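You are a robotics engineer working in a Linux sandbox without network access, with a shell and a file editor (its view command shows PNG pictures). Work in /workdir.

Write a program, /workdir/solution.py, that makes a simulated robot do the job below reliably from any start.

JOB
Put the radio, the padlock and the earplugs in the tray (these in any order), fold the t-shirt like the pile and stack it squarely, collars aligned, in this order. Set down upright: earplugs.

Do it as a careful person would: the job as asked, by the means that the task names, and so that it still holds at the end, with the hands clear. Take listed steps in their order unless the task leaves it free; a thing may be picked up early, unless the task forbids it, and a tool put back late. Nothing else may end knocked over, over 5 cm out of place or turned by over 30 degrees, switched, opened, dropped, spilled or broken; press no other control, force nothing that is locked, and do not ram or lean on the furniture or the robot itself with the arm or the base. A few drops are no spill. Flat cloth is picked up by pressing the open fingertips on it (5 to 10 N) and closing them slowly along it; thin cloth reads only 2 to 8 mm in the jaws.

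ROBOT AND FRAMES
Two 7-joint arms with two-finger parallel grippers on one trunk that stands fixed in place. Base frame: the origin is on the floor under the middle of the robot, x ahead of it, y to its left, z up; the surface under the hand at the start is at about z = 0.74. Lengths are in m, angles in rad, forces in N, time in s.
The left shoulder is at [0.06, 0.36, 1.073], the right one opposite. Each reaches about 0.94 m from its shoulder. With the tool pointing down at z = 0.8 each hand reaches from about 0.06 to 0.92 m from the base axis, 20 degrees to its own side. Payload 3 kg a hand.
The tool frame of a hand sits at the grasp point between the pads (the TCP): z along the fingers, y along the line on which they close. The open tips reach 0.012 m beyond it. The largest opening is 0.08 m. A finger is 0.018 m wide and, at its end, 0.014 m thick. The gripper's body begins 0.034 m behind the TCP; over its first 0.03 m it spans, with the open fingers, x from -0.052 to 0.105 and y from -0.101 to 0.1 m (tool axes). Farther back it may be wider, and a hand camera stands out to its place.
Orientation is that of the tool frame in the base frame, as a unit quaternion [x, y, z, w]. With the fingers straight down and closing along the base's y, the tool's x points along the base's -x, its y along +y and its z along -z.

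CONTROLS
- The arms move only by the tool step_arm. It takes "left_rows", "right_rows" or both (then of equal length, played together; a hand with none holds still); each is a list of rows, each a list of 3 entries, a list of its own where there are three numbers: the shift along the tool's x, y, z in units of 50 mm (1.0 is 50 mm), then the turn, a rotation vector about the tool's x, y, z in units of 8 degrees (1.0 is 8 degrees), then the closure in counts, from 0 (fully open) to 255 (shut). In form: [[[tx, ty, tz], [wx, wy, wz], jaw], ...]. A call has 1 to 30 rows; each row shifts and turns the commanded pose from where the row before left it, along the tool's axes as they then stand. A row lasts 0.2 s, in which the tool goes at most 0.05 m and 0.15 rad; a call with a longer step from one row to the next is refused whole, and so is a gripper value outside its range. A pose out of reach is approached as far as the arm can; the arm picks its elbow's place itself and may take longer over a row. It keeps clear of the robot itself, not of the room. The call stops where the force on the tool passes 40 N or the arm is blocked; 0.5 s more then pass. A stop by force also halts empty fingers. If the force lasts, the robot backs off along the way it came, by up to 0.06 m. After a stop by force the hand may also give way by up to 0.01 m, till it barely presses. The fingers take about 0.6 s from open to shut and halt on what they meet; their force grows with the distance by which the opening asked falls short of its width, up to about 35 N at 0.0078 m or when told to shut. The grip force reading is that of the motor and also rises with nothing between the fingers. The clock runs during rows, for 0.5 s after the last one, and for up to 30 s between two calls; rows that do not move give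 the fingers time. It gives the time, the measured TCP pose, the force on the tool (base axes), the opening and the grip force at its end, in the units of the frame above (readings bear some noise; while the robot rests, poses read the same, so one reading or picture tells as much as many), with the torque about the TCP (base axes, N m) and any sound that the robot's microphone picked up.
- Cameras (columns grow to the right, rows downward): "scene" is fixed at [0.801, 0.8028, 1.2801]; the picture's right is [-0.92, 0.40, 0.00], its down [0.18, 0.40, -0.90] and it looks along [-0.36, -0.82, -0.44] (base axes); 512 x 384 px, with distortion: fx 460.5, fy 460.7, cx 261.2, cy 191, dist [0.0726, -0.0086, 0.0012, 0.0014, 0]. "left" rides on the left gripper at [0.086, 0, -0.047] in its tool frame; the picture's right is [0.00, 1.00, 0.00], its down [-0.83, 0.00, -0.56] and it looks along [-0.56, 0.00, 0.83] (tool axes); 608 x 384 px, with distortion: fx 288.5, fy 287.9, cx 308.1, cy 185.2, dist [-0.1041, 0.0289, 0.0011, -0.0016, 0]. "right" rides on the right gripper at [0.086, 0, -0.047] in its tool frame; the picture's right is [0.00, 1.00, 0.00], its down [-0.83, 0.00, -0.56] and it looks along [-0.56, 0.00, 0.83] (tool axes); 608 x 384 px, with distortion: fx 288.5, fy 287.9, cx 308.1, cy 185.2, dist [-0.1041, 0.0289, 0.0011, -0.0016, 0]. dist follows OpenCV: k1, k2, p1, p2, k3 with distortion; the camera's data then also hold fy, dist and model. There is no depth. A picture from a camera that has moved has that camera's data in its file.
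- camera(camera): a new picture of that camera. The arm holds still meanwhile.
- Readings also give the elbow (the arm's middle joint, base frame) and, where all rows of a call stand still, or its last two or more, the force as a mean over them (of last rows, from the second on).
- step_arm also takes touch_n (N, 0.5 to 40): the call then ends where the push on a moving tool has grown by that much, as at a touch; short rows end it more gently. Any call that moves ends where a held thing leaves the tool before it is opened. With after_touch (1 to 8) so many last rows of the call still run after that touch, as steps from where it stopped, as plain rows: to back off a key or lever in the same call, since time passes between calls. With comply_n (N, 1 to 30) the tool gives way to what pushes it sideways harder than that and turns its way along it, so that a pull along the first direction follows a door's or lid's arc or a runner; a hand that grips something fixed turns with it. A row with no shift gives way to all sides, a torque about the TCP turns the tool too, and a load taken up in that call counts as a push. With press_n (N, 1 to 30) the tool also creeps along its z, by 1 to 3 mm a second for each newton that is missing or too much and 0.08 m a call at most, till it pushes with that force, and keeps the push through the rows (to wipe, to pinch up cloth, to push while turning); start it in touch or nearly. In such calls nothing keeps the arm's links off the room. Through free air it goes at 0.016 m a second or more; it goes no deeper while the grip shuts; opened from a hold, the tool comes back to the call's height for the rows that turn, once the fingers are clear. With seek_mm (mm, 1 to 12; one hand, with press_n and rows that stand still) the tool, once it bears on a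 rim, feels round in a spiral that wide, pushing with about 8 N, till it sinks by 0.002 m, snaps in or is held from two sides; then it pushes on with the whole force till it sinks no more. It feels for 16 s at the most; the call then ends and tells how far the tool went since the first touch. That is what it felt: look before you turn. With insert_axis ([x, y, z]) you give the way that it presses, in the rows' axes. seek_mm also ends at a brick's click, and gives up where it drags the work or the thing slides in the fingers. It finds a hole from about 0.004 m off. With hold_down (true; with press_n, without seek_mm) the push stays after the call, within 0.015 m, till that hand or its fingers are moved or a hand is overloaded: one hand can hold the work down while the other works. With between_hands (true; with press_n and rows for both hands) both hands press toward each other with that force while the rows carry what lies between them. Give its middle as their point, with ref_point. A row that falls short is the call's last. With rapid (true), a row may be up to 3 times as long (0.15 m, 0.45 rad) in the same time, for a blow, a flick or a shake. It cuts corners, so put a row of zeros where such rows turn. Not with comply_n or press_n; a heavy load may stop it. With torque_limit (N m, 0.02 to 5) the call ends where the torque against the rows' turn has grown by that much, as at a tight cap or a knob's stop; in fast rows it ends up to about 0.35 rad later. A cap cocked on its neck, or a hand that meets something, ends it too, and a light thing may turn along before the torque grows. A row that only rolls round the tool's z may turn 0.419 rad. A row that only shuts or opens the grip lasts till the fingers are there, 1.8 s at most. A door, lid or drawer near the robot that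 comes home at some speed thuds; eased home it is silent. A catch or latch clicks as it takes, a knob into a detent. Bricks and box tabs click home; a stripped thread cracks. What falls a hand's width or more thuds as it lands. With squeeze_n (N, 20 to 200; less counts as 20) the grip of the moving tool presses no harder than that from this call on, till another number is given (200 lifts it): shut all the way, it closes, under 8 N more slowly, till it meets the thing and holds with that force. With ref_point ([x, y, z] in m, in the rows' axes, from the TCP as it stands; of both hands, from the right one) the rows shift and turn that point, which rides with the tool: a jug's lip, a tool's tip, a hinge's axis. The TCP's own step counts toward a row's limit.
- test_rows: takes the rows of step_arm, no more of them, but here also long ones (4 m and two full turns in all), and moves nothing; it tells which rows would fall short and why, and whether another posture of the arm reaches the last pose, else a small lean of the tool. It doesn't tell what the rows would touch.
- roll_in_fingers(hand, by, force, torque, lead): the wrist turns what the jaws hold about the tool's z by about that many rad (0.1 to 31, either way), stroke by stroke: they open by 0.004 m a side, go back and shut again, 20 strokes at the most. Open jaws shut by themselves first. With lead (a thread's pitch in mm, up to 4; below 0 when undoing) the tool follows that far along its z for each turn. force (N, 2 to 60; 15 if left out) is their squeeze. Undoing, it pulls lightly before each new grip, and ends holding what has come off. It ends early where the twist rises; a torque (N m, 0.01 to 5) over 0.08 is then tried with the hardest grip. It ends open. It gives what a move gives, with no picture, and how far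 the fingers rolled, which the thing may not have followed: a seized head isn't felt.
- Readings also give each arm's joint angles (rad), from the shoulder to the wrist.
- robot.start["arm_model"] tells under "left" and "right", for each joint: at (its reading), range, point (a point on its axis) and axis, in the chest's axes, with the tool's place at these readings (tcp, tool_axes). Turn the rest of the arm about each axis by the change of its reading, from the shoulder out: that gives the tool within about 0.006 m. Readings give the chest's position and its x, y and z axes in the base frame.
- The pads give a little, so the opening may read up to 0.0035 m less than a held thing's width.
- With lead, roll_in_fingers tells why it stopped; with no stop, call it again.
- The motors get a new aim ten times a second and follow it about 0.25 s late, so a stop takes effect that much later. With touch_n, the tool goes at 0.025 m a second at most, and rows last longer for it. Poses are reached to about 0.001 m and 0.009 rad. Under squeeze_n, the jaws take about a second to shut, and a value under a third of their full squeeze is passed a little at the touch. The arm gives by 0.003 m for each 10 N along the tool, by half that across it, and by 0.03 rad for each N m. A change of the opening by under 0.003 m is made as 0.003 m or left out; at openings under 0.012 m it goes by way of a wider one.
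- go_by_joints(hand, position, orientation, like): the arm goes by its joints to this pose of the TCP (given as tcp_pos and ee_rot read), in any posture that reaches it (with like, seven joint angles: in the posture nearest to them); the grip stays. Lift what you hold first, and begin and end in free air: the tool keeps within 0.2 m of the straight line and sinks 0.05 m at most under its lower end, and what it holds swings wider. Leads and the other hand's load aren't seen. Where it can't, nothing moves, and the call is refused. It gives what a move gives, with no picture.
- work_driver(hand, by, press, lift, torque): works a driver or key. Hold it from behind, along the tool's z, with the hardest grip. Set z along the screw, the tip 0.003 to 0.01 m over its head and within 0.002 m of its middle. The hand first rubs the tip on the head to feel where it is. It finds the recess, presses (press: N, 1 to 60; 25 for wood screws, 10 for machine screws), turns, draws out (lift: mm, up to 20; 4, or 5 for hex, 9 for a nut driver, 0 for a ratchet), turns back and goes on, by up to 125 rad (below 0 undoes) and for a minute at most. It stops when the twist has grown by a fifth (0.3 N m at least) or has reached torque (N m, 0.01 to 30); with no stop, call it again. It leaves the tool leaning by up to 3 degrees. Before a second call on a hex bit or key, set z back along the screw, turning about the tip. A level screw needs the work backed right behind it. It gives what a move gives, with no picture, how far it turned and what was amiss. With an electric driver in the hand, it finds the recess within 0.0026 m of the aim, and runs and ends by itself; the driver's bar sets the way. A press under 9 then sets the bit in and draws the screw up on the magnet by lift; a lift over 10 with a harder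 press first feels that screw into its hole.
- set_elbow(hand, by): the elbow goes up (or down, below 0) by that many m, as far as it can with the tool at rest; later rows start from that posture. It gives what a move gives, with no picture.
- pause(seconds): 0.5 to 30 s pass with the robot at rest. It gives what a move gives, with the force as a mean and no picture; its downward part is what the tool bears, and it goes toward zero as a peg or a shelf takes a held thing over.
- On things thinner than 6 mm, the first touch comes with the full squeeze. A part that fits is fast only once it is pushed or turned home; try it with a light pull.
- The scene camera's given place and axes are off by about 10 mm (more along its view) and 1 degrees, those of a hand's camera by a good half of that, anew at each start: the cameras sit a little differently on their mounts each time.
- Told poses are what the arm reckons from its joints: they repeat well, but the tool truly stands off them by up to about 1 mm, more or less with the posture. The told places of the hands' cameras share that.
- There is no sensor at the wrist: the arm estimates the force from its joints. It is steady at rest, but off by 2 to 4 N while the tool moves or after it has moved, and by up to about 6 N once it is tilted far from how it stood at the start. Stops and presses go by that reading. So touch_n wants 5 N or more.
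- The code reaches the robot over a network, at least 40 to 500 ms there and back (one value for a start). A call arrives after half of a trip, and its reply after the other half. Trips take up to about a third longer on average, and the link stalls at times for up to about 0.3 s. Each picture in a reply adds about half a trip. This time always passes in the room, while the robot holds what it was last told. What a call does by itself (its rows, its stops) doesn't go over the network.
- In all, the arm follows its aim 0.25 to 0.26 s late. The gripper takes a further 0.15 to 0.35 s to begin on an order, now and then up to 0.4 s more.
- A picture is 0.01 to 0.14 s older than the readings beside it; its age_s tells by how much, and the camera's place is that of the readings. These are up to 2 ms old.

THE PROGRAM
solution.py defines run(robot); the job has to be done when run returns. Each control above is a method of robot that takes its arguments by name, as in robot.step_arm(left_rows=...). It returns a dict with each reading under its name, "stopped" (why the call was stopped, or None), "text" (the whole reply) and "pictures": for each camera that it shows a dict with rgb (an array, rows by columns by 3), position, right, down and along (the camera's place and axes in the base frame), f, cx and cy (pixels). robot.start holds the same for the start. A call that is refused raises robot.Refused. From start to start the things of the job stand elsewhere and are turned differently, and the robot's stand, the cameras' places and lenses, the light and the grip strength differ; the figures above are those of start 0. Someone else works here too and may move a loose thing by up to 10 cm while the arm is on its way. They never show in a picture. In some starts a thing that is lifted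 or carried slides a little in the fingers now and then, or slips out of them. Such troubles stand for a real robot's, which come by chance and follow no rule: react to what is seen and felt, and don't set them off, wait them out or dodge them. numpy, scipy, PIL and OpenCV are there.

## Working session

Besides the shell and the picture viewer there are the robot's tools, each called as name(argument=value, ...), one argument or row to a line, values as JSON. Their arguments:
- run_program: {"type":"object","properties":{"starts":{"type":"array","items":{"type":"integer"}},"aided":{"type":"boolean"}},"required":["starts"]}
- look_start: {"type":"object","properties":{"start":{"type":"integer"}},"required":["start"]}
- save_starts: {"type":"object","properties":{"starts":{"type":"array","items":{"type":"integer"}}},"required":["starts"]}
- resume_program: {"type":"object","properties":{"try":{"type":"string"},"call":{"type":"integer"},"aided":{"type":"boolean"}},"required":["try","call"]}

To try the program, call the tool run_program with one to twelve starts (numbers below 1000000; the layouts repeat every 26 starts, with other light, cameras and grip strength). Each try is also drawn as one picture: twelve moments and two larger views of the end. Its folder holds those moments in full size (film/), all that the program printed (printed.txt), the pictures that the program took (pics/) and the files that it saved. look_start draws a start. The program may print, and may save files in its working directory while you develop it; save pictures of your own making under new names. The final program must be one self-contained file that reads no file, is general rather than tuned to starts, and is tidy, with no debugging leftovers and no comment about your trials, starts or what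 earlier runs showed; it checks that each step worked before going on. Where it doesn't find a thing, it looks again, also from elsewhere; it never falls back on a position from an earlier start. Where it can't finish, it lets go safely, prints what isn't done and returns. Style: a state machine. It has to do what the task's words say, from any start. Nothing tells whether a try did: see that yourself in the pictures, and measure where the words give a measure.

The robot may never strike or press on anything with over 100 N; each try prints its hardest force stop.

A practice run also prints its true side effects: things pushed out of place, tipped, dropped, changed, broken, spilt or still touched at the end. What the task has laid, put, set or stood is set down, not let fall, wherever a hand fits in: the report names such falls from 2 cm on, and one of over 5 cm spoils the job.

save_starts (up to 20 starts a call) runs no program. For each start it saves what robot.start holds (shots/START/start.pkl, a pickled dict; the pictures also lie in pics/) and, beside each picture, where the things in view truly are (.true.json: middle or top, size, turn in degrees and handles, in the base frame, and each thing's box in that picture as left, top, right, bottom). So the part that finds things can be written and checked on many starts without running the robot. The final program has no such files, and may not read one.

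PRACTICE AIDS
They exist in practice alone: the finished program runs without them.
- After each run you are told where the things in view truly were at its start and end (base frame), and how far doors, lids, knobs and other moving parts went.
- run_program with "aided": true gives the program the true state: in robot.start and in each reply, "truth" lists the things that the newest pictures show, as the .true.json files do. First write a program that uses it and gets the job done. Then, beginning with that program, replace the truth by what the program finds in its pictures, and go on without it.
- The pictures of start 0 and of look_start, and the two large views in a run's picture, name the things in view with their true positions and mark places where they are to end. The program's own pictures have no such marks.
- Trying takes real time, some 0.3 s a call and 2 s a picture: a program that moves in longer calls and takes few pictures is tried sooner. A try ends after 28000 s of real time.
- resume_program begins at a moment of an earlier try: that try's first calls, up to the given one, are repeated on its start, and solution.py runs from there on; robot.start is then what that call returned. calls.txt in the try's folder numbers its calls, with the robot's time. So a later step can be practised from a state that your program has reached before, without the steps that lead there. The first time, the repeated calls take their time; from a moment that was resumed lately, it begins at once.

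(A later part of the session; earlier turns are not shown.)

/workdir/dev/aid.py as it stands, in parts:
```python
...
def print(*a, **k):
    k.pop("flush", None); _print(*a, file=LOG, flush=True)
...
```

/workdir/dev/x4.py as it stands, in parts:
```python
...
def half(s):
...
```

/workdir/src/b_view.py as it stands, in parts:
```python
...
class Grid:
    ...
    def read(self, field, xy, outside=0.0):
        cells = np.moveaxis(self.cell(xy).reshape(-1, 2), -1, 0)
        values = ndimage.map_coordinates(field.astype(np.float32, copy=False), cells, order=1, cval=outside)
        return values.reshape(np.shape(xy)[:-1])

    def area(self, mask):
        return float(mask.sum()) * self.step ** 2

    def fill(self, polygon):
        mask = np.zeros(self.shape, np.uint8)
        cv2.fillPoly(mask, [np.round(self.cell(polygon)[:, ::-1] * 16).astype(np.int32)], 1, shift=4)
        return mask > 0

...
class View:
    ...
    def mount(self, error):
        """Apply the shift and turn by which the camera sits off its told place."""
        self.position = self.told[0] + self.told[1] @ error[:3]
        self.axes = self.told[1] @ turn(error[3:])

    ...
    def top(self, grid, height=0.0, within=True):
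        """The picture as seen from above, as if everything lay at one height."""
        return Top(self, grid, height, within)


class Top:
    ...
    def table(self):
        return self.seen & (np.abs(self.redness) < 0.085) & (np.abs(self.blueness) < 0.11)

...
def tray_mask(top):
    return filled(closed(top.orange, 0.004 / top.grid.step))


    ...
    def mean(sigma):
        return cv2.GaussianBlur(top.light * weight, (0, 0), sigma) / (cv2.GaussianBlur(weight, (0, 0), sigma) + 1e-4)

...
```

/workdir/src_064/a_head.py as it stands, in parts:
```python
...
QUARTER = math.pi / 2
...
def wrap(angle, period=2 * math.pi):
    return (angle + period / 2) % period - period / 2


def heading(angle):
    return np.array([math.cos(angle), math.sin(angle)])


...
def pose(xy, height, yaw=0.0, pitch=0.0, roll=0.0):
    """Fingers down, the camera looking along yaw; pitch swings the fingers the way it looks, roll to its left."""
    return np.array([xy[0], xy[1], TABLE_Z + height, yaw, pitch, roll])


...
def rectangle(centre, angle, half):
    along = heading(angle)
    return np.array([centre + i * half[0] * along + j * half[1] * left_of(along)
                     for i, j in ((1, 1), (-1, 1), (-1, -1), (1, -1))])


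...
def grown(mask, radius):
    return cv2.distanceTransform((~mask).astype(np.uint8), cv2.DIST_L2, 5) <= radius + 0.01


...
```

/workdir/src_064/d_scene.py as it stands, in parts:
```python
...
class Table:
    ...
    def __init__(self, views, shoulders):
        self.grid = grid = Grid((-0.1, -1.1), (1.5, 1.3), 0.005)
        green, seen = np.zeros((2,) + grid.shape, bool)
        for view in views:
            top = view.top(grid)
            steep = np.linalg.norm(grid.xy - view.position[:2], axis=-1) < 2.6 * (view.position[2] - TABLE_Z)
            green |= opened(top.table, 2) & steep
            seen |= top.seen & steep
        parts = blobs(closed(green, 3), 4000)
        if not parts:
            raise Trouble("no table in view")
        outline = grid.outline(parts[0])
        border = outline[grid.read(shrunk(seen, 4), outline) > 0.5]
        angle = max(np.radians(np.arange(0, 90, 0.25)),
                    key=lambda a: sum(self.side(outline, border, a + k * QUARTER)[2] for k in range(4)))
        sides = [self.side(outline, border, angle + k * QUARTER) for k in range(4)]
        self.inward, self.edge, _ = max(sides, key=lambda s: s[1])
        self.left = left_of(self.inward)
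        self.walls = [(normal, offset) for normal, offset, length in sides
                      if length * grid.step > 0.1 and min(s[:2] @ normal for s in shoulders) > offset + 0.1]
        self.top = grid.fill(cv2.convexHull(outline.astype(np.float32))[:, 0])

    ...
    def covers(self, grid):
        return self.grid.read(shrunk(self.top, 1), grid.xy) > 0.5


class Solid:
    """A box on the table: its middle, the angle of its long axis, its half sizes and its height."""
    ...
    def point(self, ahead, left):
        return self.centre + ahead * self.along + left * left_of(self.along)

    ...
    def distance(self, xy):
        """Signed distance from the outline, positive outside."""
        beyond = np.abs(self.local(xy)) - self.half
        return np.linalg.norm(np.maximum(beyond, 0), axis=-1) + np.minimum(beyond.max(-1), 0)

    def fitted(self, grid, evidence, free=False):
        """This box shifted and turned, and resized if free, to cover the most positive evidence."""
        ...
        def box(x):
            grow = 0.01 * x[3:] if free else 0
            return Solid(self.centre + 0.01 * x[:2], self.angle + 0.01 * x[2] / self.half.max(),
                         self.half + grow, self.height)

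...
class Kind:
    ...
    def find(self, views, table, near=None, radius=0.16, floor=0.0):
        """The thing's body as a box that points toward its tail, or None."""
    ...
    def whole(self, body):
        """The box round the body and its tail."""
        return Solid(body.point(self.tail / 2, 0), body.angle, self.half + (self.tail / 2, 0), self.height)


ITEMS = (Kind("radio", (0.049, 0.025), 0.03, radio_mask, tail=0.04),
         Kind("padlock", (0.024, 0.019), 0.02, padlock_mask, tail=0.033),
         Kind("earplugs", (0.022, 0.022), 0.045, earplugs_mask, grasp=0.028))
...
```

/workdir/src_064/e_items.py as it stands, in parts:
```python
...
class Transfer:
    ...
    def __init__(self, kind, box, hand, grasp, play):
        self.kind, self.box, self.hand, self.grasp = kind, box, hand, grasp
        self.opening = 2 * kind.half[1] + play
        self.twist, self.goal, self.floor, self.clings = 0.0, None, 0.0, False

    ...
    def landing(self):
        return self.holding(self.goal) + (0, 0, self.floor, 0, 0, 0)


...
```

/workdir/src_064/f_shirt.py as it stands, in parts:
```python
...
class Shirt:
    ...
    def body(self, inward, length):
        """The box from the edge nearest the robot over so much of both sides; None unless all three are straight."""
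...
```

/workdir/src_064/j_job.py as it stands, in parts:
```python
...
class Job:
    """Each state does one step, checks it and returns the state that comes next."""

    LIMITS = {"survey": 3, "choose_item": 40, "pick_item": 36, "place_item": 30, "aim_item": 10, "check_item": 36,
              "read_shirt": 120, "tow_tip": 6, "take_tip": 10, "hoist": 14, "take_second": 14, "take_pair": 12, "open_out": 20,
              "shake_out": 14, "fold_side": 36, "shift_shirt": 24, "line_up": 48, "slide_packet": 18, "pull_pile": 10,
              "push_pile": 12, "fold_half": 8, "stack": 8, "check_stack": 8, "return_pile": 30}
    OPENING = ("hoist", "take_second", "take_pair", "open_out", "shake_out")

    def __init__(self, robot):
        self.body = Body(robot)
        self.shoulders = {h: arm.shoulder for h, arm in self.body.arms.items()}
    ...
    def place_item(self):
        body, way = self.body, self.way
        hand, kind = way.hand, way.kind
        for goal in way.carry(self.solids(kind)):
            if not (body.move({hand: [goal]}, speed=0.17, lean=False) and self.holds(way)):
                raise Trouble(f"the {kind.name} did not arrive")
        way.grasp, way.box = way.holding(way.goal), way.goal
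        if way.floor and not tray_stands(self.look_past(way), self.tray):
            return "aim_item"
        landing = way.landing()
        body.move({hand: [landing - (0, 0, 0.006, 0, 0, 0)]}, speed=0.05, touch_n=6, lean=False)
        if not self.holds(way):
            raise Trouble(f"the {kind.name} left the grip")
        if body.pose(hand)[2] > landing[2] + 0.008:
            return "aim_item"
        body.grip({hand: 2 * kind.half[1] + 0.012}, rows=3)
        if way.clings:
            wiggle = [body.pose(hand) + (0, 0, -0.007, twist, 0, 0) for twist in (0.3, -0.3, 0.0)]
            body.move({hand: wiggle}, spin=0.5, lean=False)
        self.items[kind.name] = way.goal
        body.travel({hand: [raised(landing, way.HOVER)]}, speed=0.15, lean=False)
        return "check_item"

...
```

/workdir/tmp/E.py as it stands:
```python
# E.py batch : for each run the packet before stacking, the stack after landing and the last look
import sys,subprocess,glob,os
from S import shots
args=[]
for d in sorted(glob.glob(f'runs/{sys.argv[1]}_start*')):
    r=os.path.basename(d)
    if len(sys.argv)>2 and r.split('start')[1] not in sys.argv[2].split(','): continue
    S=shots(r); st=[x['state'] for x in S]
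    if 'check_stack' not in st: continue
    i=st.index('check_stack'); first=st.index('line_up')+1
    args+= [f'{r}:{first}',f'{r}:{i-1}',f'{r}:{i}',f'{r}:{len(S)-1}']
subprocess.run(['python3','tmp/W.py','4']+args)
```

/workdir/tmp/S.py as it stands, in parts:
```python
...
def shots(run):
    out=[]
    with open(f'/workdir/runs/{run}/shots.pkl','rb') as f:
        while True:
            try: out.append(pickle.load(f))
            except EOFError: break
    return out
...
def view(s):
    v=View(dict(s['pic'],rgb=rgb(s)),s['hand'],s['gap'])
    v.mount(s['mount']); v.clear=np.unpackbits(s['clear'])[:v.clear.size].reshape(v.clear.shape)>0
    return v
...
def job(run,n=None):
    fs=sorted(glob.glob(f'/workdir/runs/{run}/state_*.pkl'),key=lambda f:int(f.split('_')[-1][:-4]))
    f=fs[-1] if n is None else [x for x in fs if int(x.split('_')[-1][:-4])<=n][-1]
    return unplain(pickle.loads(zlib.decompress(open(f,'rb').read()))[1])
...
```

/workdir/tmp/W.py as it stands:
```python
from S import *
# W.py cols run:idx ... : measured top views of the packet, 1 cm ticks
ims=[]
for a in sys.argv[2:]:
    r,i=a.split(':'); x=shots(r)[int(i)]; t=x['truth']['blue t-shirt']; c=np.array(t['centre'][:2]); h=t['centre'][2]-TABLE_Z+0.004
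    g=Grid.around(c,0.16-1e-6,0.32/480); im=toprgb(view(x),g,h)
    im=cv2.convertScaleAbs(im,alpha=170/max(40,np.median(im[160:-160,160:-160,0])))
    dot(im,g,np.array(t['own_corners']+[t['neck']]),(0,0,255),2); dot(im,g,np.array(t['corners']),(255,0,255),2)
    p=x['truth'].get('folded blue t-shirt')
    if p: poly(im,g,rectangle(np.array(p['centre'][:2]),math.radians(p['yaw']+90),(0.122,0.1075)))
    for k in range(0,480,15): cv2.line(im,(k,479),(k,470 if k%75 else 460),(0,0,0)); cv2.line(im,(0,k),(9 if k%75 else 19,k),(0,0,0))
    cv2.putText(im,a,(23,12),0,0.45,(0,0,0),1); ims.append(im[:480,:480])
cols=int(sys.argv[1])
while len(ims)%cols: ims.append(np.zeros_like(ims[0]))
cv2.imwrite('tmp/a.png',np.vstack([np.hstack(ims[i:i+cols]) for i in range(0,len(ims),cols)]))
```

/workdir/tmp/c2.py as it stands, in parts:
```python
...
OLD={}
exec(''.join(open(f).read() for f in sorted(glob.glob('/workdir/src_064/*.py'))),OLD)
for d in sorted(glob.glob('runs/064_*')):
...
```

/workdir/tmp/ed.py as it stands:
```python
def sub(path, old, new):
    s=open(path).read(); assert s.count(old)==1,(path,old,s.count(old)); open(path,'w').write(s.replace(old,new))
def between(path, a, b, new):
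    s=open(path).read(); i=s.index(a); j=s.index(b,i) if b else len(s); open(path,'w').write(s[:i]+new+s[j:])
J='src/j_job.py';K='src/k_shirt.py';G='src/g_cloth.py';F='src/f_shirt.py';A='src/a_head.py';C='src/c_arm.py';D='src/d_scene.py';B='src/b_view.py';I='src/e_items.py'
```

View /workdir/tmp/a.png

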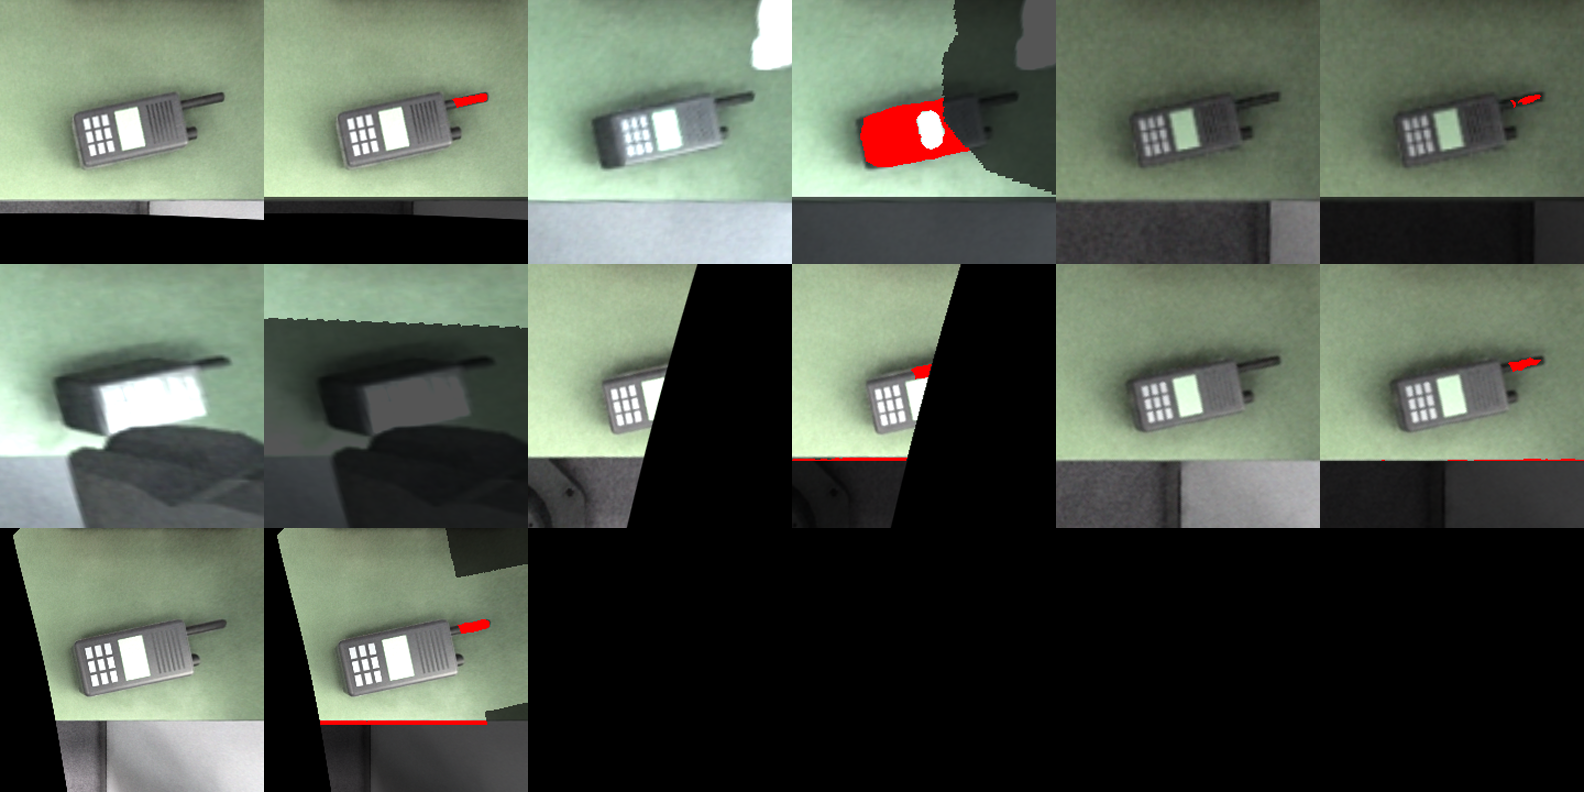

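```bash
cd /workdir; export PYTHONPATH=$PYTHONPATH:tmp; python3 - <<'E'
from ed import *
between(D,"        tops = [v.top(grid, floor + 0.5 * self.height, table.covers(grid)) for v in views]","    def whole(self, body):",
'''        bodies = [Solid(box.centre, box.angle + quarter * QUARTER, self.half, self.height)
                  for quarter in range(0, 4, 1 if self.half[0] < 1.5 * self.half[1] else 2)]
        votes = sum(self.tail_votes(v.top(grid, floor + 0.5 * self.height, table.covers(grid)), bodies, floor) for v in views)
        return bodies[int(np.argmax(votes))].fitted(grid, evidence)

    def tail_votes(self, top, bodies, floor):
        """One picture's votes on which way the body points; they count only if it shows the body well."""
        grid, own = top.grid, self.colour(top)
        metal = (top.grey & ~grown(own, 0.004 / grid.step) & ~(tray_mask(top) & (floor == 0))) + 0.06 * ~top.seen
        zones = [rectangle(b.point(self.half[0] + 0.021, 0), b.angle, (0.013, self.half[1])) for b in bodies]
        areas = np.array([grid.area(metal[grid.fill(zone)]) for zone in zones])
        return areas / (areas.sum() + 1e-4) * own[grid.fill(bodies[0].corners)].mean() ** 4

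''')
E
sed -n 108,135p src/d_scene.py; cat > tmp/r7.py <<'E'
from S import *
OLD={}
exec(''.join(open(f).read() for f in sorted(glob.glob('/workdir/src_064/*.py'))),OLD)
G0=Grid
seen=set();runs=[]
for d in sorted(glob.glob('runs/*/state_14.pkl'),reverse=True):
    r=d.split('/')[1]; s=int(r.split('start')[1])
    if s not in seen: seen.add(s);runs.append(r)
n=0
for run in runs[int(sys.argv[1])::2]:
    try:
        S=[]
        with open(f'runs/{run}/shots.pkl','rb') as f:
            for _ in range(24):
                try: S.append(pickle.load(f))
                except EOFError: break
        j=job(run,14)
    except Exception as e: continue
    if j.table is None or S[0]['state']!='survey': continue
    V=[x for x in S if x['state']=='survey' and x['hand']!='scene']
    vs=[view(x) for x in V]
    for v in vs: v.mount(j.body.mounts[v.hand])
    for ki,name,off in ((0,'radio',0.02),(1,'padlock',0.0165)):
        t=V[-1]['truth'].get(name)
        if not t: continue
        ang=np.radians(t['yaw']+90);c=np.array(t['centre'][:2])-off*heading(ang)
        small=lambda lo,hi,step: G0(c-0.15,c+0.15,step)
        small.around=G0.around
        OLD['Grid']=Grid=small
        f=lambda b,ang: 9 if b is None else round(abs(float(wrap(b.angle-ang))),2)
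        out=[f(K.find(vs,j.table),ang) for K in (OLD['ITEMS'][ki],ITEMS[ki])]
        OLD['Grid']=Grid=G0
        for x in S:
            t=x['truth'].get(name)
            if x['state']=='pick_item' and t:
                ang=np.radians(t['yaw']+90);c=np.array(t['centre'][:2])-off*heading(ang)
                if np.linalg.norm(x['pic']['position'][:2]-c)<0.13 and j.tray.distance(c)>0: out.append(f(ITEMS[ki].find([view(x)],j.table,c),ang))
        n+=1
        if max(out)>0.3: print(run,name,out,flush=True)
print('n',n)
E
export OMP_NUM_THREADS=1; time (python3 tmp/r7.py 0 > tmp/o0 2>&1 & python3 tmp/r7.py 1 > tmp/o1 2>&1; wait); cat tmp/o0 tmp/o1
```

```text
    """Evidence for where a thing of one colour stands: 1 inside, -1 outside, 0 where nothing shows."""
    inside, outside = np.zeros((2,) + grid.shape)
    for view in views:
        tops = [view.top(grid, h, within) for h in heights]
        masks = [colour(t) for t in tops]
        inside += np.all(masks, 0)
        outside += np.any([(t.seen if background is None else background(t)) & ~m for t, m in zip(tops, masks)], 0)
    return np.sign(inside - 1.5 * outside)


def box_around(grid, mask, height):
    centre, sides, degrees = cv2.minAreaRect(grid.xy[mask].astype(np.float32))
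    angle = math.radians(degrees) + (QUARTER if sides[1] > sides[0] else 0)
    return Solid(centre, angle, np.sort(sides)[::-1] / 2, height)


class Kind:
    """What is known of a thing beforehand: its body's half sizes, its height, its colour and what juts from it."""

    def __init__(self, name, half, height, colour, tail=0.0, grasp=0.016):
        self.name, self.half, self.height, self.colour = name, np.array(half), height, colour
        self.tail, self.grasp = tail, grasp

    def find(self, views, table, near=None, radius=0.16, floor=0.0):
        """The thing's body as a box that points toward its tail, or None."""
        grid = (Grid((0.1, -1.0), (1.25, 1.1), 0.003) if near is None else Grid.around(near, radius, 0.0015))
        heights = (floor + 0.2 * self.height, floor + 0.85 * self.height)
        evidence = footprint(views, grid, heights, self.colour, within=table.covers(grid))
064_start128 padlock [0.0, 0.02, 9, 0.0]
064_start117 radio [3.14, 0.0, 0.0]
064_start114 padlock [0.03, 0.02, 9, 0.01]
057_start118 radio [0.0, 0.01, 3.12]
057_start108 padlock [0.01, 0.02, 9, 0.0]
056_start84 padlock [0.02, 0.01, 9, 0.01]
056_start102 padlock [0.01, 0.0, 9, 0.01]
055_start62 padlock [0.01, 0.04, 9, 0.0]
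053_start53 padlock [0.03, 0.0, 9, 9, 9, 0.01]
040_start2 padlock [0.04, 0.0, 9, 9, 9, 9, 9, 0.01]
007_start4 padlock [0.02, 0.0, 9, 0.0]
n 82
056_start82 padlock [0.03, 0.01, 9, 0.01]
056_start101 padlock [0.01, 0.01, 9]
055_start76 padlock [0.03, 0.01, 9, 0.01]
053_start54 padlock [0.02, 0.02, 9, 0.0]
043_start36 padlock [0.01, 0.01, 9, 0.01]
043_start32 padlock [0.03, 0.01, 9, 9, 0.01]
043_start30 padlock [0.03, 0.01, 9, 0.0]
016_start10 padlock [0.0, 0.0, 9, 0.01]
007_start6 padlock [0.01, 0.01, 9]
n 80
real	1m53.765s
user	3m19.699s
sys	0m18.891s
```

```bash
cd /workdir; export PYTHONPATH=$PYTHONPATH:tmp; python3 - <<'E'
from ed import *
sub(I,"self.twist, self.goal, self.floor, self.clings = 0.0, None, 0.0, False","self.twist, self.goal, self.floor, self.blocks, self.clings = 0.0, None, 0.0, 0, False")
sub(J,'''        if body.pose(hand)[2] > landing[2] + 0.008:
            return "aim_item"
''','''        if body.pose(hand)[2] > landing[2] + 0.008:
            way.blocks += 1
            if way.blocks % 2 == 0:  # what juts from the thing may point the other way
                way.box = Solid(way.box.centre, way.box.angle + math.pi, kind.half, kind.height)
            return "aim_item"
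''')
E
python3 tmp/E.py 064 173,135,114,116,120,122,123,126; for s in 124 128 122 114; do echo == $s; grep -E "^STATE|TROUBLE" runs/064_start$s/log.txt | awk '{printf "%s %s; ", $2, $4}'; echo; tail -1 runs/064_start$s/log.txt | cut -c1-200; cat runs/064_start$s/printed.txt; done
```

```text
== 124
survey #0; choose_item #14; pick_item #14; pick_item radio; check_item #21; choose_item #26; pick_item #26; place_item #32; check_item #38; choose_item #39; pick_item #39; place_item #46; check_item #52; choose_item #53; pick_item #53; place_item #60; check_item #66; choose_item #67; read_shirt #67; tow_tip #73; take_second #80; open_out #85; read_shirt #88; shake_out #92; read_shirt #99; fold_side #103; read_shirt #108; fold_side #112; read_shirt #117; fold_side #121; read_shirt #126; fold_side #130; read_shirt #135; shift_shirt #139; read_shirt #145; fold_half #148; line_up #160; slide_packet #165; line_up #171; push_pile #176; line_up #181; stack #185; check_stack #194; unstack #199; read_shirt #207; return_pile #210; return_pile #219; return_pile #227; read_shirt #227; take_tip #230; hoist #234; hoist cloth; read_shirt #236; take_tip #239; hoist #243; take_second #246; open_out #251; read_shirt #254; take_pair #258; open_out #261; read_shirt #264; shift_shirt #268; read_shirt #274; take_pair #277; open_out #280; read_shirt #283; shake_out #287; read_shirt #294; take_tip #298; hoist #302; take_second #305; open_out #310; 
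  #315 [695.0|4646] step n=5  r:[ 0.768 -0.3    0.89 ] g30.2 F[1. 1. 0.] 
pick_item: the radio is not in the grip
Folding again: the t-shirt did not lie neatly on the pile
hoist: the cloth left the fingers
Not done: the t-shirt not folded and stacked
== 128
survey #0; choose_item #14; pick_item #14; place_item #20; check_item #26; choose_item #27; pick_item #27; place_item #34; check_item #40; choose_item #41; pick_item #41; place_item #47; check_item #52; choose_item #53; pick_item #53; pick_item earplugs; check_item #63; choose_item #64; pick_item #64; place_item #72; check_item #78; choose_item #79; read_shirt #79; tow_tip #85; take_second #92; open_out #97; read_shirt #100; shake_out #104; read_shirt #111; fold_side #115; read_shirt #120; fold_side #124; read_shirt #129; fold_side #133; read_shirt #138; shift_shirt #142; read_shirt #148; fold_half #151; line_up #163; slide_packet #168; line_up #174; slide_packet #179; line_up #184; read_shirt #189; take_tip #192; hoist #196; take_second #199; open_out #204; read_shirt #208; take_pair #212; open_out #215; read_shirt #218; shake_out #222; read_shirt #233; 
   area 0.1634 sheet (array([ 0.641, -0.012]), array([0.48 , 0.352]), -0.001) packet None pile (array([0.696, 0.411]), array([0.221, 0.201]), np.float64(-0.205)) goal (array([0.726, 0.058]), array([0.
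pick_item: the earplugs is not in the grip
Folding again: the t-shirt is not folded like the pile
Not done: the t-shirt not folded and stacked
== 122
survey #0; choose_item #14; pick_item #14; place_item #20; check_item #26; choose_item #27; pick_item #27; place_item #34; place_item padlock; check_item #37; choose_item #38; pick_item #38; place_item #45; check_item #51; choose_item #52; pick_item #52; place_item #59; check_item #65; choose_item #66; read_shirt #66; tow_tip #72; take_second #79; open_out #84; read_shirt #87; shake_out #91; read_shirt #98; fold_side #102; read_shirt #107; fold_side #111; read_shirt #116; shift_shirt #120; read_shirt #126; fold_side #129; read_shirt #134; fold_side #138; read_shirt #143; shift_shirt #147; read_shirt #153; fold_half #156; line_up #168; pull_pile #171; line_up #177; pull_pile #179; line_up #185; slide_packet #189; line_up #196; push_pile #202; line_up #207; stack #211; check_stack #220; return_pile #225; return_pile #233; return_pile #241; return_pile #249; 
   area 0.0507 sheet (array([ 0.571, -0.066]), array([0.474, 0.352]), 0.018) packet (array([ 0.825, -0.014]), array([0.246, 0.207]), np.float64(-0.016)) pile (array([0.836, 0.336]), array([0.239, 0.21
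place_item: the padlock did not arrive
Done.
== 114
survey #0; choose_item #14; pick_item #14; place_item #20; check_item #26; choose_item #27; pick_item #27; place_item #34; check_item #40; choose_item #41; pick_item #41; place_item #49; check_item #55; choose_item #56; read_shirt #56; tow_tip #61; take_second #68; open_out #73; read_shirt #76; shake_out #80; read_shirt #87; fold_side #91; read_shirt #96; fold_side #100; read_shirt #105; fold_side #109; read_shirt #114; fold_side #118; read_shirt #123; shift_shirt #127; read_shirt #133; fold_half #136; line_up #148; slide_packet #153; line_up #159; push_pile #164; line_up #169; stack #173; check_stack #182; return_pile #187; return_pile #195; return_pile #203; 
   area 0.0483 sheet (array([0.581, 0.017]), array([0.481, 0.352]), 0.006) packet (array([0.708, 0.104]), array([0.232, 0.208]), np.float64(0.045)) pile (array([0.611, 0.49 ]), array([0.224, 0.222]), 
Done.
```

View /workdir/tmp/a.png

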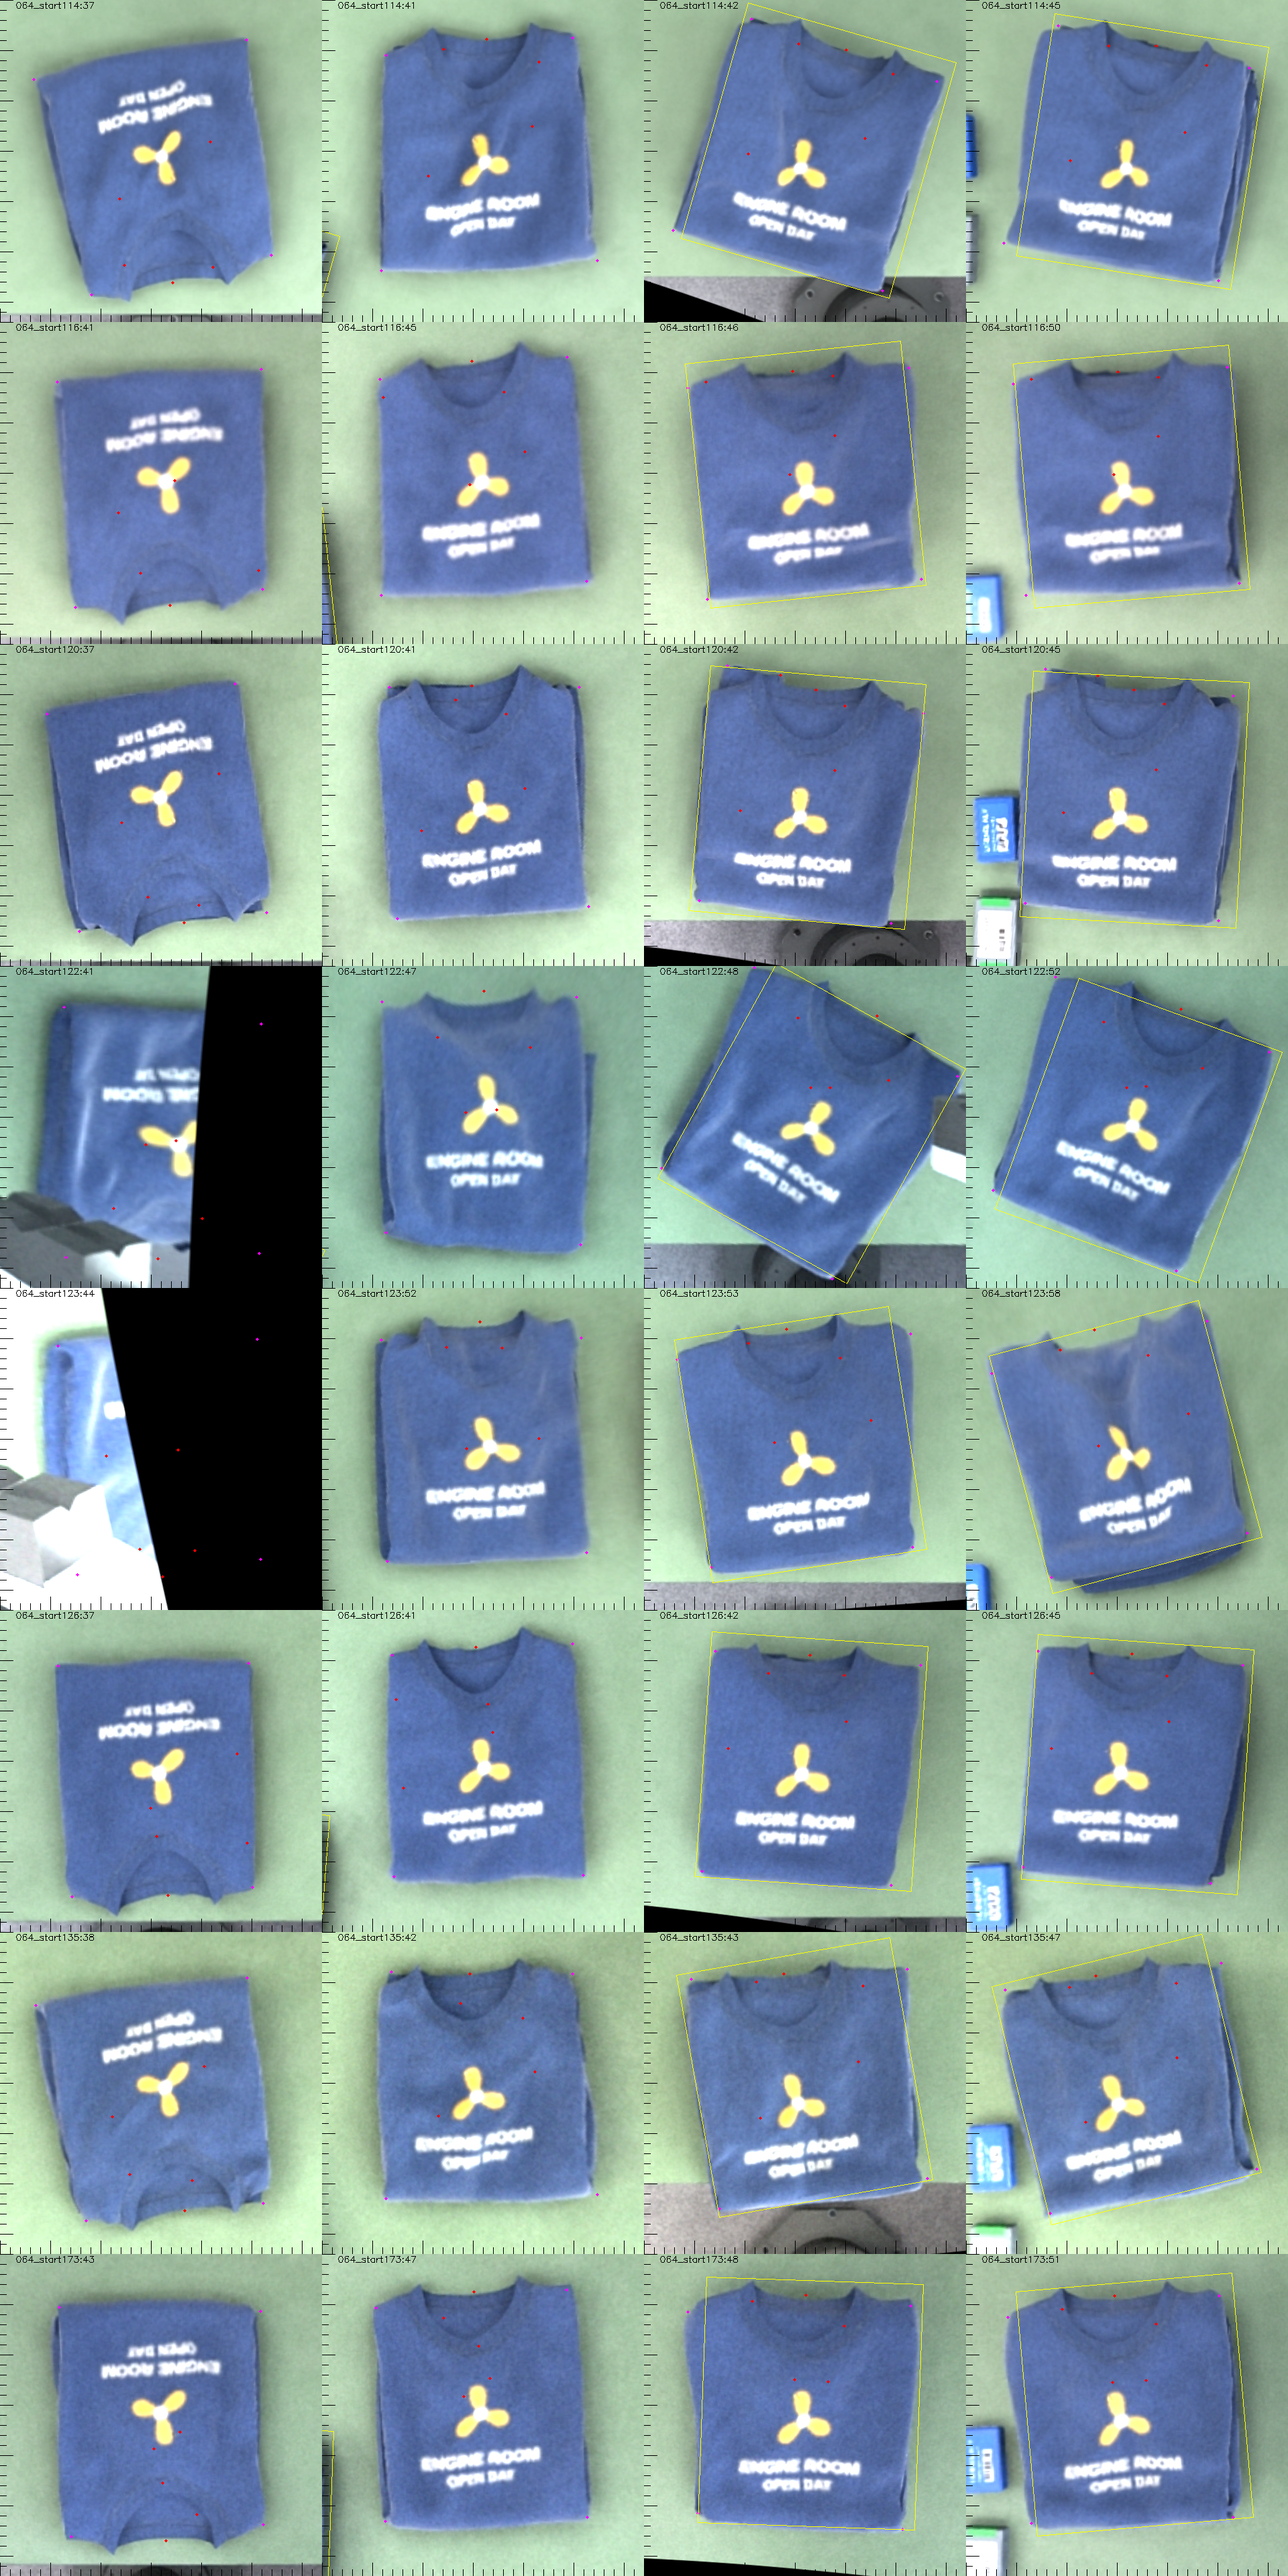

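```bash
cd /workdir; cat src/k_shirt.py | head -250
```

```text
    # ------------------------------------------------------------ the t-shirt: opening it out

    def lane(self, half):
        """The middle and the half width of the free strip between tray and pile that is nearest to straight ahead."""
        low, high = self.table.across(self.tray.corners).max(), self.table.across(self.pile.corners).min()
        half = min(half, (high - low) / 2)
        return float(np.clip(0.0, low + half, high - half)), half

    def spot(self, deep, across):
        """A place on the table, counted from its edge or, where that is very near, from the hands' nearest work."""
        return self.table.place(deep + max(0.0, 0.36 - self.table.edge), across)

    def pair(self, across, *stations):
        """Paths for both hands, facing each other, through stations of depth, half distance and height."""
        return {h: [pose(self.spot(deep, across + SIDE[h] * half), height, self.table.yaw - SIDE[h] * QUARTER)
                    for deep, half, height in stations] for h in HANDS}

    def see(self, views, height=0.004):
        return Shirt(views, self.table, self.spot(0.25, self.lane(1.0)[0]), [self.tray, self.pile], height)

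    def overview(self):
        """The t-shirt as both hands see it from high up; after each miss they look from elsewhere."""
        body, middle = self.body, self.lane(0.3)[0] + (0.0, 0.12, -0.12)[self.troubles["t-shirt"] % 3]
        low = [h for h in HANDS if body.pose(h)[2] < TABLE_Z + 0.12]
        if low:
            body.travel({h: body.rising(h, 0.13) for h in low})
        deep = max(0.13, self.table.deep(self.sheet.centre if self.sheet else self.spot(0.26, 0)) - 0.13)
        goals = {h: pose(self.table.place(deep, middle + SIDE[h] * 0.175), 0.45, self.table.yaw, -0.3) for h in HANDS}
        if self.heap is not None or not body.move({h: [p] for h, p in goals.items()}, speed=0.4, spin=1.6, opening=0.08):
            for hand in sorted(HANDS, key=lambda h: SIDE[h] * body.pose(h)[1]):
                self.go(hand, [goals[hand]])
        return self.see([body.look(h) for h in HANDS], 0.012 if self.sheet or self.halved else 0.005)

    def read_shirt(self):
        """See how the t-shirt lies and choose the step that fits."""
        shirt = self.shirt = self.overview()
        self.troubles["t-shirt"] = 0
        self.packet = shirt.packet() if self.halved else None
        if self.packet:
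            return "line_up"
        if self.home and np.linalg.norm(self.home.centre - self.pile.centre) > 0.04:
            return "return_pile"
        self.sheet = self.spread_sheet()
        if self.sheet and shirt.printed() is None:
            return self.next_fold()
        face_up, self.sheet, self.folds = self.sheet is not None, None, 0
        if self.heap or self.tow:
            return "tow_tip"
        if self.table.deep(shirt.outline).min() < 0.009 and self.table.deep(shirt.centre) < 0.26:
            self.goal = 0.07
            return "shift_shirt"
        self.halved, hem = False, shirt.body(self.table.inward, 0.12)
        if hem and abs(hem.half[1] - Shirt.HALF) < 0.022 and not face_up and self.shakes < 3:
            return "shake_out"
        return "take_pair" if self.laid_out else "take_tip"

    def tow_tip(self):
        """Take the tip at the heap's near left and tow it round to the right, so that another tip trails behind.

        A tip beyond the right hand's reach is towed the first part of the way by the left hand.
        """
        table, inward, left, yaw = self.table, self.table.inward, self.table.left, self.table.yaw
        self.park("left")
        if self.tow:
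            (tip, middle), into, shift = self.tow, inward, np.zeros(2)
        else:
            tip, into = self.shirt.tip(lambda xy: xy @ unit(left - inward))
            middle = table.place(min(table.deep(self.shirt.centre), max(0.24, 0.62 - table.edge)),
                                 max(table.across(self.shirt.centre), -0.03 if table.edge < 0.42 else 0.01))
            shift = middle - self.shirt.centre
        view = self.overlook(tip, 0.3, ["right"])
        if view:
            tip, into = self.see([view], 0.006).tip(lambda xy: -np.linalg.norm(xy - tip))
        grip, turning = tip + 0.02 * into, middle - 0.2 * inward + 0.03 * left
        hand = "right" if self.body.arms["right"].lean(pose(grip, 0.017)) < 0.2 else "left"
        self.make_way(hand, grip, turning)
        turned = self.cloth.yaw(hand, [grip], left_of(into), angle_of(into))
        self.cloth.pinch({hand: (pose(grip, 0.017, turned), 0 * into)}, 0.03)
        path = [pose(grip, 0.06, turned), pose(grip + shift, 0.06, turned)]
        if hand == "left":
            path += [pose(turning, 0.06, yaw), pose(turning, 0.022, yaw)]
        else:
            path += [pose(turning, 0.07, yaw), pose(middle - 0.18 * inward - 0.14 * left, 0.07, yaw + 0.8),
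                     pose(middle - 0.1 * inward - 0.27 * left, 0.08, yaw + QUARTER)]
        self.heap = None
        try:
            self.cloth.carry({hand: path}, spin=1.0)
        finally:
            self.tow = self.body.pose(hand)[:2], middle
        if hand == "left":
            self.cloth.release([hand])
            return "tow_tip"
        self.tow, self.tail = None, ("left", middle + 0.02 * inward, 0.22, unit(inward + 0.7 * left))
        return "take_second"

    def take_tip(self):
        """Take a near tip with the right hand: on the right, or on the left to turn the print to the table."""
        table, arm = self.table, self.body.arms["right"]
        way = (1 if self.shirt.printed() else -1) * table.left - table.inward
        tip, into = self.shirt.tip(lambda xy: 0.15 * xy @ way - arm.lean(pose(xy, 0.017)) - (table.deep(xy) < 0.009))
        self.park("left", far=True)
        self.cloth.pinch({"right": self.cloth.tip_grip("right", tip, into, 0.018, table.yaw + 0.8)}, 0.03)
        return "hoist"

    def hoist(self):
        """Let the t-shirt hang from one hand, then trail it toward that hand's side, which lays its lowest tip bare."""
        hand = "right" if self.cloth.holds("right") else "left"
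        side, (middle, room) = SIDE[hand], self.lane(0.29)
        self.body.grip({OTHER[hand]: 0.08})
        self.park(OTHER[hand], far=True)
        here, yaw = self.body.pose(hand), self.table.yaw - side * QUARTER
        self.cloth.carry({hand: [raised(here, max(0.35, here[2] - TABLE_Z)),
                                 pose(self.spot(0.19, middle - side * 0.13), 0.58, yaw)]}, spin=1.0)
        self.cloth.carry({hand: [pose(self.spot(0.18, middle + side * 0.03), 0.42, yaw),
                                 pose(self.spot(0.16, middle + side * (room - 0.04)), 0.2, yaw)]})
        self.tail = OTHER[hand], self.spot(0.17, middle + side * (room - 0.46)), 0.3, -side * self.table.left
        return "take_second"

    def take_second(self):
        """Take the trailing tip with the free hand."""
        hand, above, height, trail = self.tail
        yaw = self.table.yaw - SIDE[hand] * QUARTER
        self.body.travel({hand: [pose(above, height, yaw, -0.15)]}, speed=0.4, spin=1.5, opening=0.08)
        tip, into = self.see([self.body.look(hand)], 0.006).tip(lambda xy: xy @ trail)
        self.cloth.pinch({hand: self.cloth.tip_grip(hand, tip, into, 0.011, yaw)}, 0.028)
        return "open_out"

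    def take_pair(self):
        """Where opening out has not laid the hem bare, take the tip that hung lowest and the one farthest from it."""
        table = self.table
        lowest = self.shirt.tip(lambda xy: -0.5 * table.deep(xy) - (table.deep(xy) < 0.009))
        tips = sorted((lowest, self.shirt.tip(lambda xy: np.linalg.norm(xy - lowest[0]))), key=lambda t: -table.across(t[0]))
        self.laid_out = False
        self.cloth.pinch({h: self.cloth.tip_grip(h, *tip, 0.015, table.yaw - SIDE[h] * QUARTER)
                          for h, tip in zip(HANDS, tips)}, 0.03)
        return "open_out"

    def open_out(self):
        """Let the t-shirt hang between the hands and draw it onto the table, which leaves its hem near and smooth."""
        middle, room = self.lane(0.29)
        half = min(0.23, room - 0.03)
        start = max(-0.04, 0.305 - self.table.edge)
        low = 0.27 if start < -0.025 else 0.365
        start -= self.table.deep(self.spot(0, 0))
        end = self.farthest(middle, start + 0.42, half, 0.05, 0.35)
        self.cloth.carry(self.pair(middle, (0.12, 0.17, 0.25), (start + 0.02, 0.23, 0.4)), speed=0.3, spin=1.0)
        self.cloth.carry(self.pair(middle, (start, 0.23, low), (start + 0.09, 0.23, low - 0.09),
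                                   (start + 0.24, half, low / 2 - 0.025), (end, half, 0.05)), speed=0.25)
        self.cloth.release(HANDS)
        self.laid_out, self.shakes = True, 0
        return "read_shirt"

    def shake_out(self):
        """Lift the t-shirt by the corners of its hem and lay it toward the robot, which leaves it flat."""
        box, middle = self.shirt.body(self.table.inward, 0.12), self.lane(0.25)[0]
        self.laid_out, self.shakes = False, self.shakes + 1
        self.cloth.pinch({h: (pose(box.point(0.03 - box.half[0], SIDE[h] * (box.half[1] - 0.022)), 0.017,
                                   box.angle - SIDE[h] * QUARTER), -box.along) for h in HANDS}, 0.028)
        far = self.farthest(middle, 0.505, 0.155, 0.48, 1.0)
        end = min(0.03, far - 0.46)
        self.cloth.carry(self.pair(middle, (0.12, 0.135, 0.15), (0.2, 0.155, 0.5)), speed=0.3)
        self.cloth.carry(self.pair(middle, (far, 0.155, 0.485)), spin=1.0)
        self.cloth.carry(self.pair(middle, *[(far, 0.155, 0.478)] * 3, (far - 0.15, 0.155, 0.32), (end + 0.05, 0.155, 0.05),
                                   (end, 0.155, 0.022)), spin=1.0)
        self.cloth.release(HANDS)
        return "read_shirt"

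    def farthest(self, across, deep, half, height, lean):
        """The depth, up to the given one, that the pair of hands reaches without leaning by more than so much."""
        while deep > 0 and any(self.body.arms[h].lean(path[0]) > lean
                               for h, path in self.pair(across, (deep, half, height)).items()):
            deep -= 0.005
        return deep

    # ------------------------------------------------------------ the t-shirt: folding it

    def spread_sheet(self):
        """The box of the body from hem to collar, where the t-shirt lies spread at full length; else None."""
        shirt, box = self.shirt, self.sheet
        if box is None:
            box = shirt.body(self.table.inward, 0.19)
            if box is None or abs(box.half[1] - Shirt.HALF) > 0.012:
                return None
        elif self.folds >= 4 and self.overhang() > 0.01:
            box = shirt.midline(box)
        neck, hem = shirt.neck(box), box.point(-box.half[0], 0)
        if neck is None and self.sheet:
            end = shirt.reach(box.centre, box.along, np.linspace(-0.06, 0.06, 13)).max()
            neck = box.point(end, 0) if abs(end - box.half[0]) < 0.04 else None
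        if neck is None:
            return None
        along = unit(neck - hem)
        near = shirt.reach(neck, -along, np.linspace(-0.05, 0.05, 5))
        overhangs = self.table.deep(neck - near.max() * along) < 0.012
        if near.min() < (0.3 if overhangs else 0.43) or shirt.area < 0.16 * near.min():
            return None
        length = max(2 * box.half[0] if self.sheet else Shirt.LENGTH, near.max()) if overhangs else np.median(near)
        return Solid(neck - length / 2 * along, angle_of(along), (length / 2, Shirt.HALF), 0.0)

    def flap(self):
        """The next part of a side to fold in: that side's hand, where to take the part and where to lay it.

        The sleeves come first, then the hem's corners, which go a little farther in, then whatever still juts out.
        """
        shirt = self.shirt
        sheet = shirt.midline(self.sheet) if self.folds >= 4 else self.sheet
        hem = Solid(sheet.point(-sheet.half[0], 0), sheet.angle, (0, 0), 0.0)
        outline = hem.local(shirt.outline)
        for part, hand in itertools.product(("sleeve", "corner", "rest") if self.folds < 8 else (), HANDS):
            side = SIDE[hand]
            if part == "sleeve":
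                reaches = shirt.reach(hem.centre, side * left_of(hem.along), -side * np.linspace(0.31, 0.37, 5))
                ahead, reach, limit, fold = 0.34, np.median(reaches), 0.14, 0.096
            elif part == "corner":
                ahead, reach = outline[np.argmax(outline @ (-0.9, side))] * (1, side) + (0.016, 0)
                limit, fold = 0.113, 0.084
            else:
                ahead, reach = outline[np.argmax(outline @ (-0.03, side))] * (1, side)
                limit, fold = 0.119 + 0.03 * ahead, 0.09
            if reach > limit:
                width = reach - 0.023
                width -= np.clip(0.055 - min(s.distance(hem.point(ahead, side * width)) for s in (self.tray, self.pile)), 0, 0.035)
                ahead += max(0.0, 0.014 - self.table.deep(hem.point(ahead, side * width)))
                return hand, hem.point(ahead, side * width), hem.point(ahead, side * min(2 * fold - width, width - 0.06))
        return None

    def next_fold(self):
        """The hem has to lie on the table for the sides to be folded, and to hang over its edge for the last fold."""
        flap = self.flap()
        if flap and (self.overhang() < 0.03 or self.table.deep(flap[1]) > 0.04):
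            return "fold_side"
        self.goal = self.overhang() + 0.015 if flap else -self.setback()
        self.folds = self.folds if flap else max(4, self.folds)
        return "shift_shirt" if self.goal else "fold_half"

    def fold_side(self):
        own, grip, landing = self.flap()
        out, arms = SIDE[own] * left_of(self.sheet.along), self.body.arms
        hand = min(HANDS, key=lambda h: max(arms[h].lean(pose(xy, 0.02)) for xy in (grip, landing)) + 0.3 * (h != own))
        if hand != own:
            self.park(own, far=True)
        yaw = self.cloth.yaw(hand, [grip, landing], out)
        self.folds += 1
        self.cloth.pinch({hand: (pose(grip, 0.017, yaw), out)}, 0.028)
        self.cloth.carry({hand: self.cloth.arc(grip, landing, yaw)}, speed=0.12)
        self.cloth.release([hand])
        return "read_shirt"

    def collar_grips(self):
```

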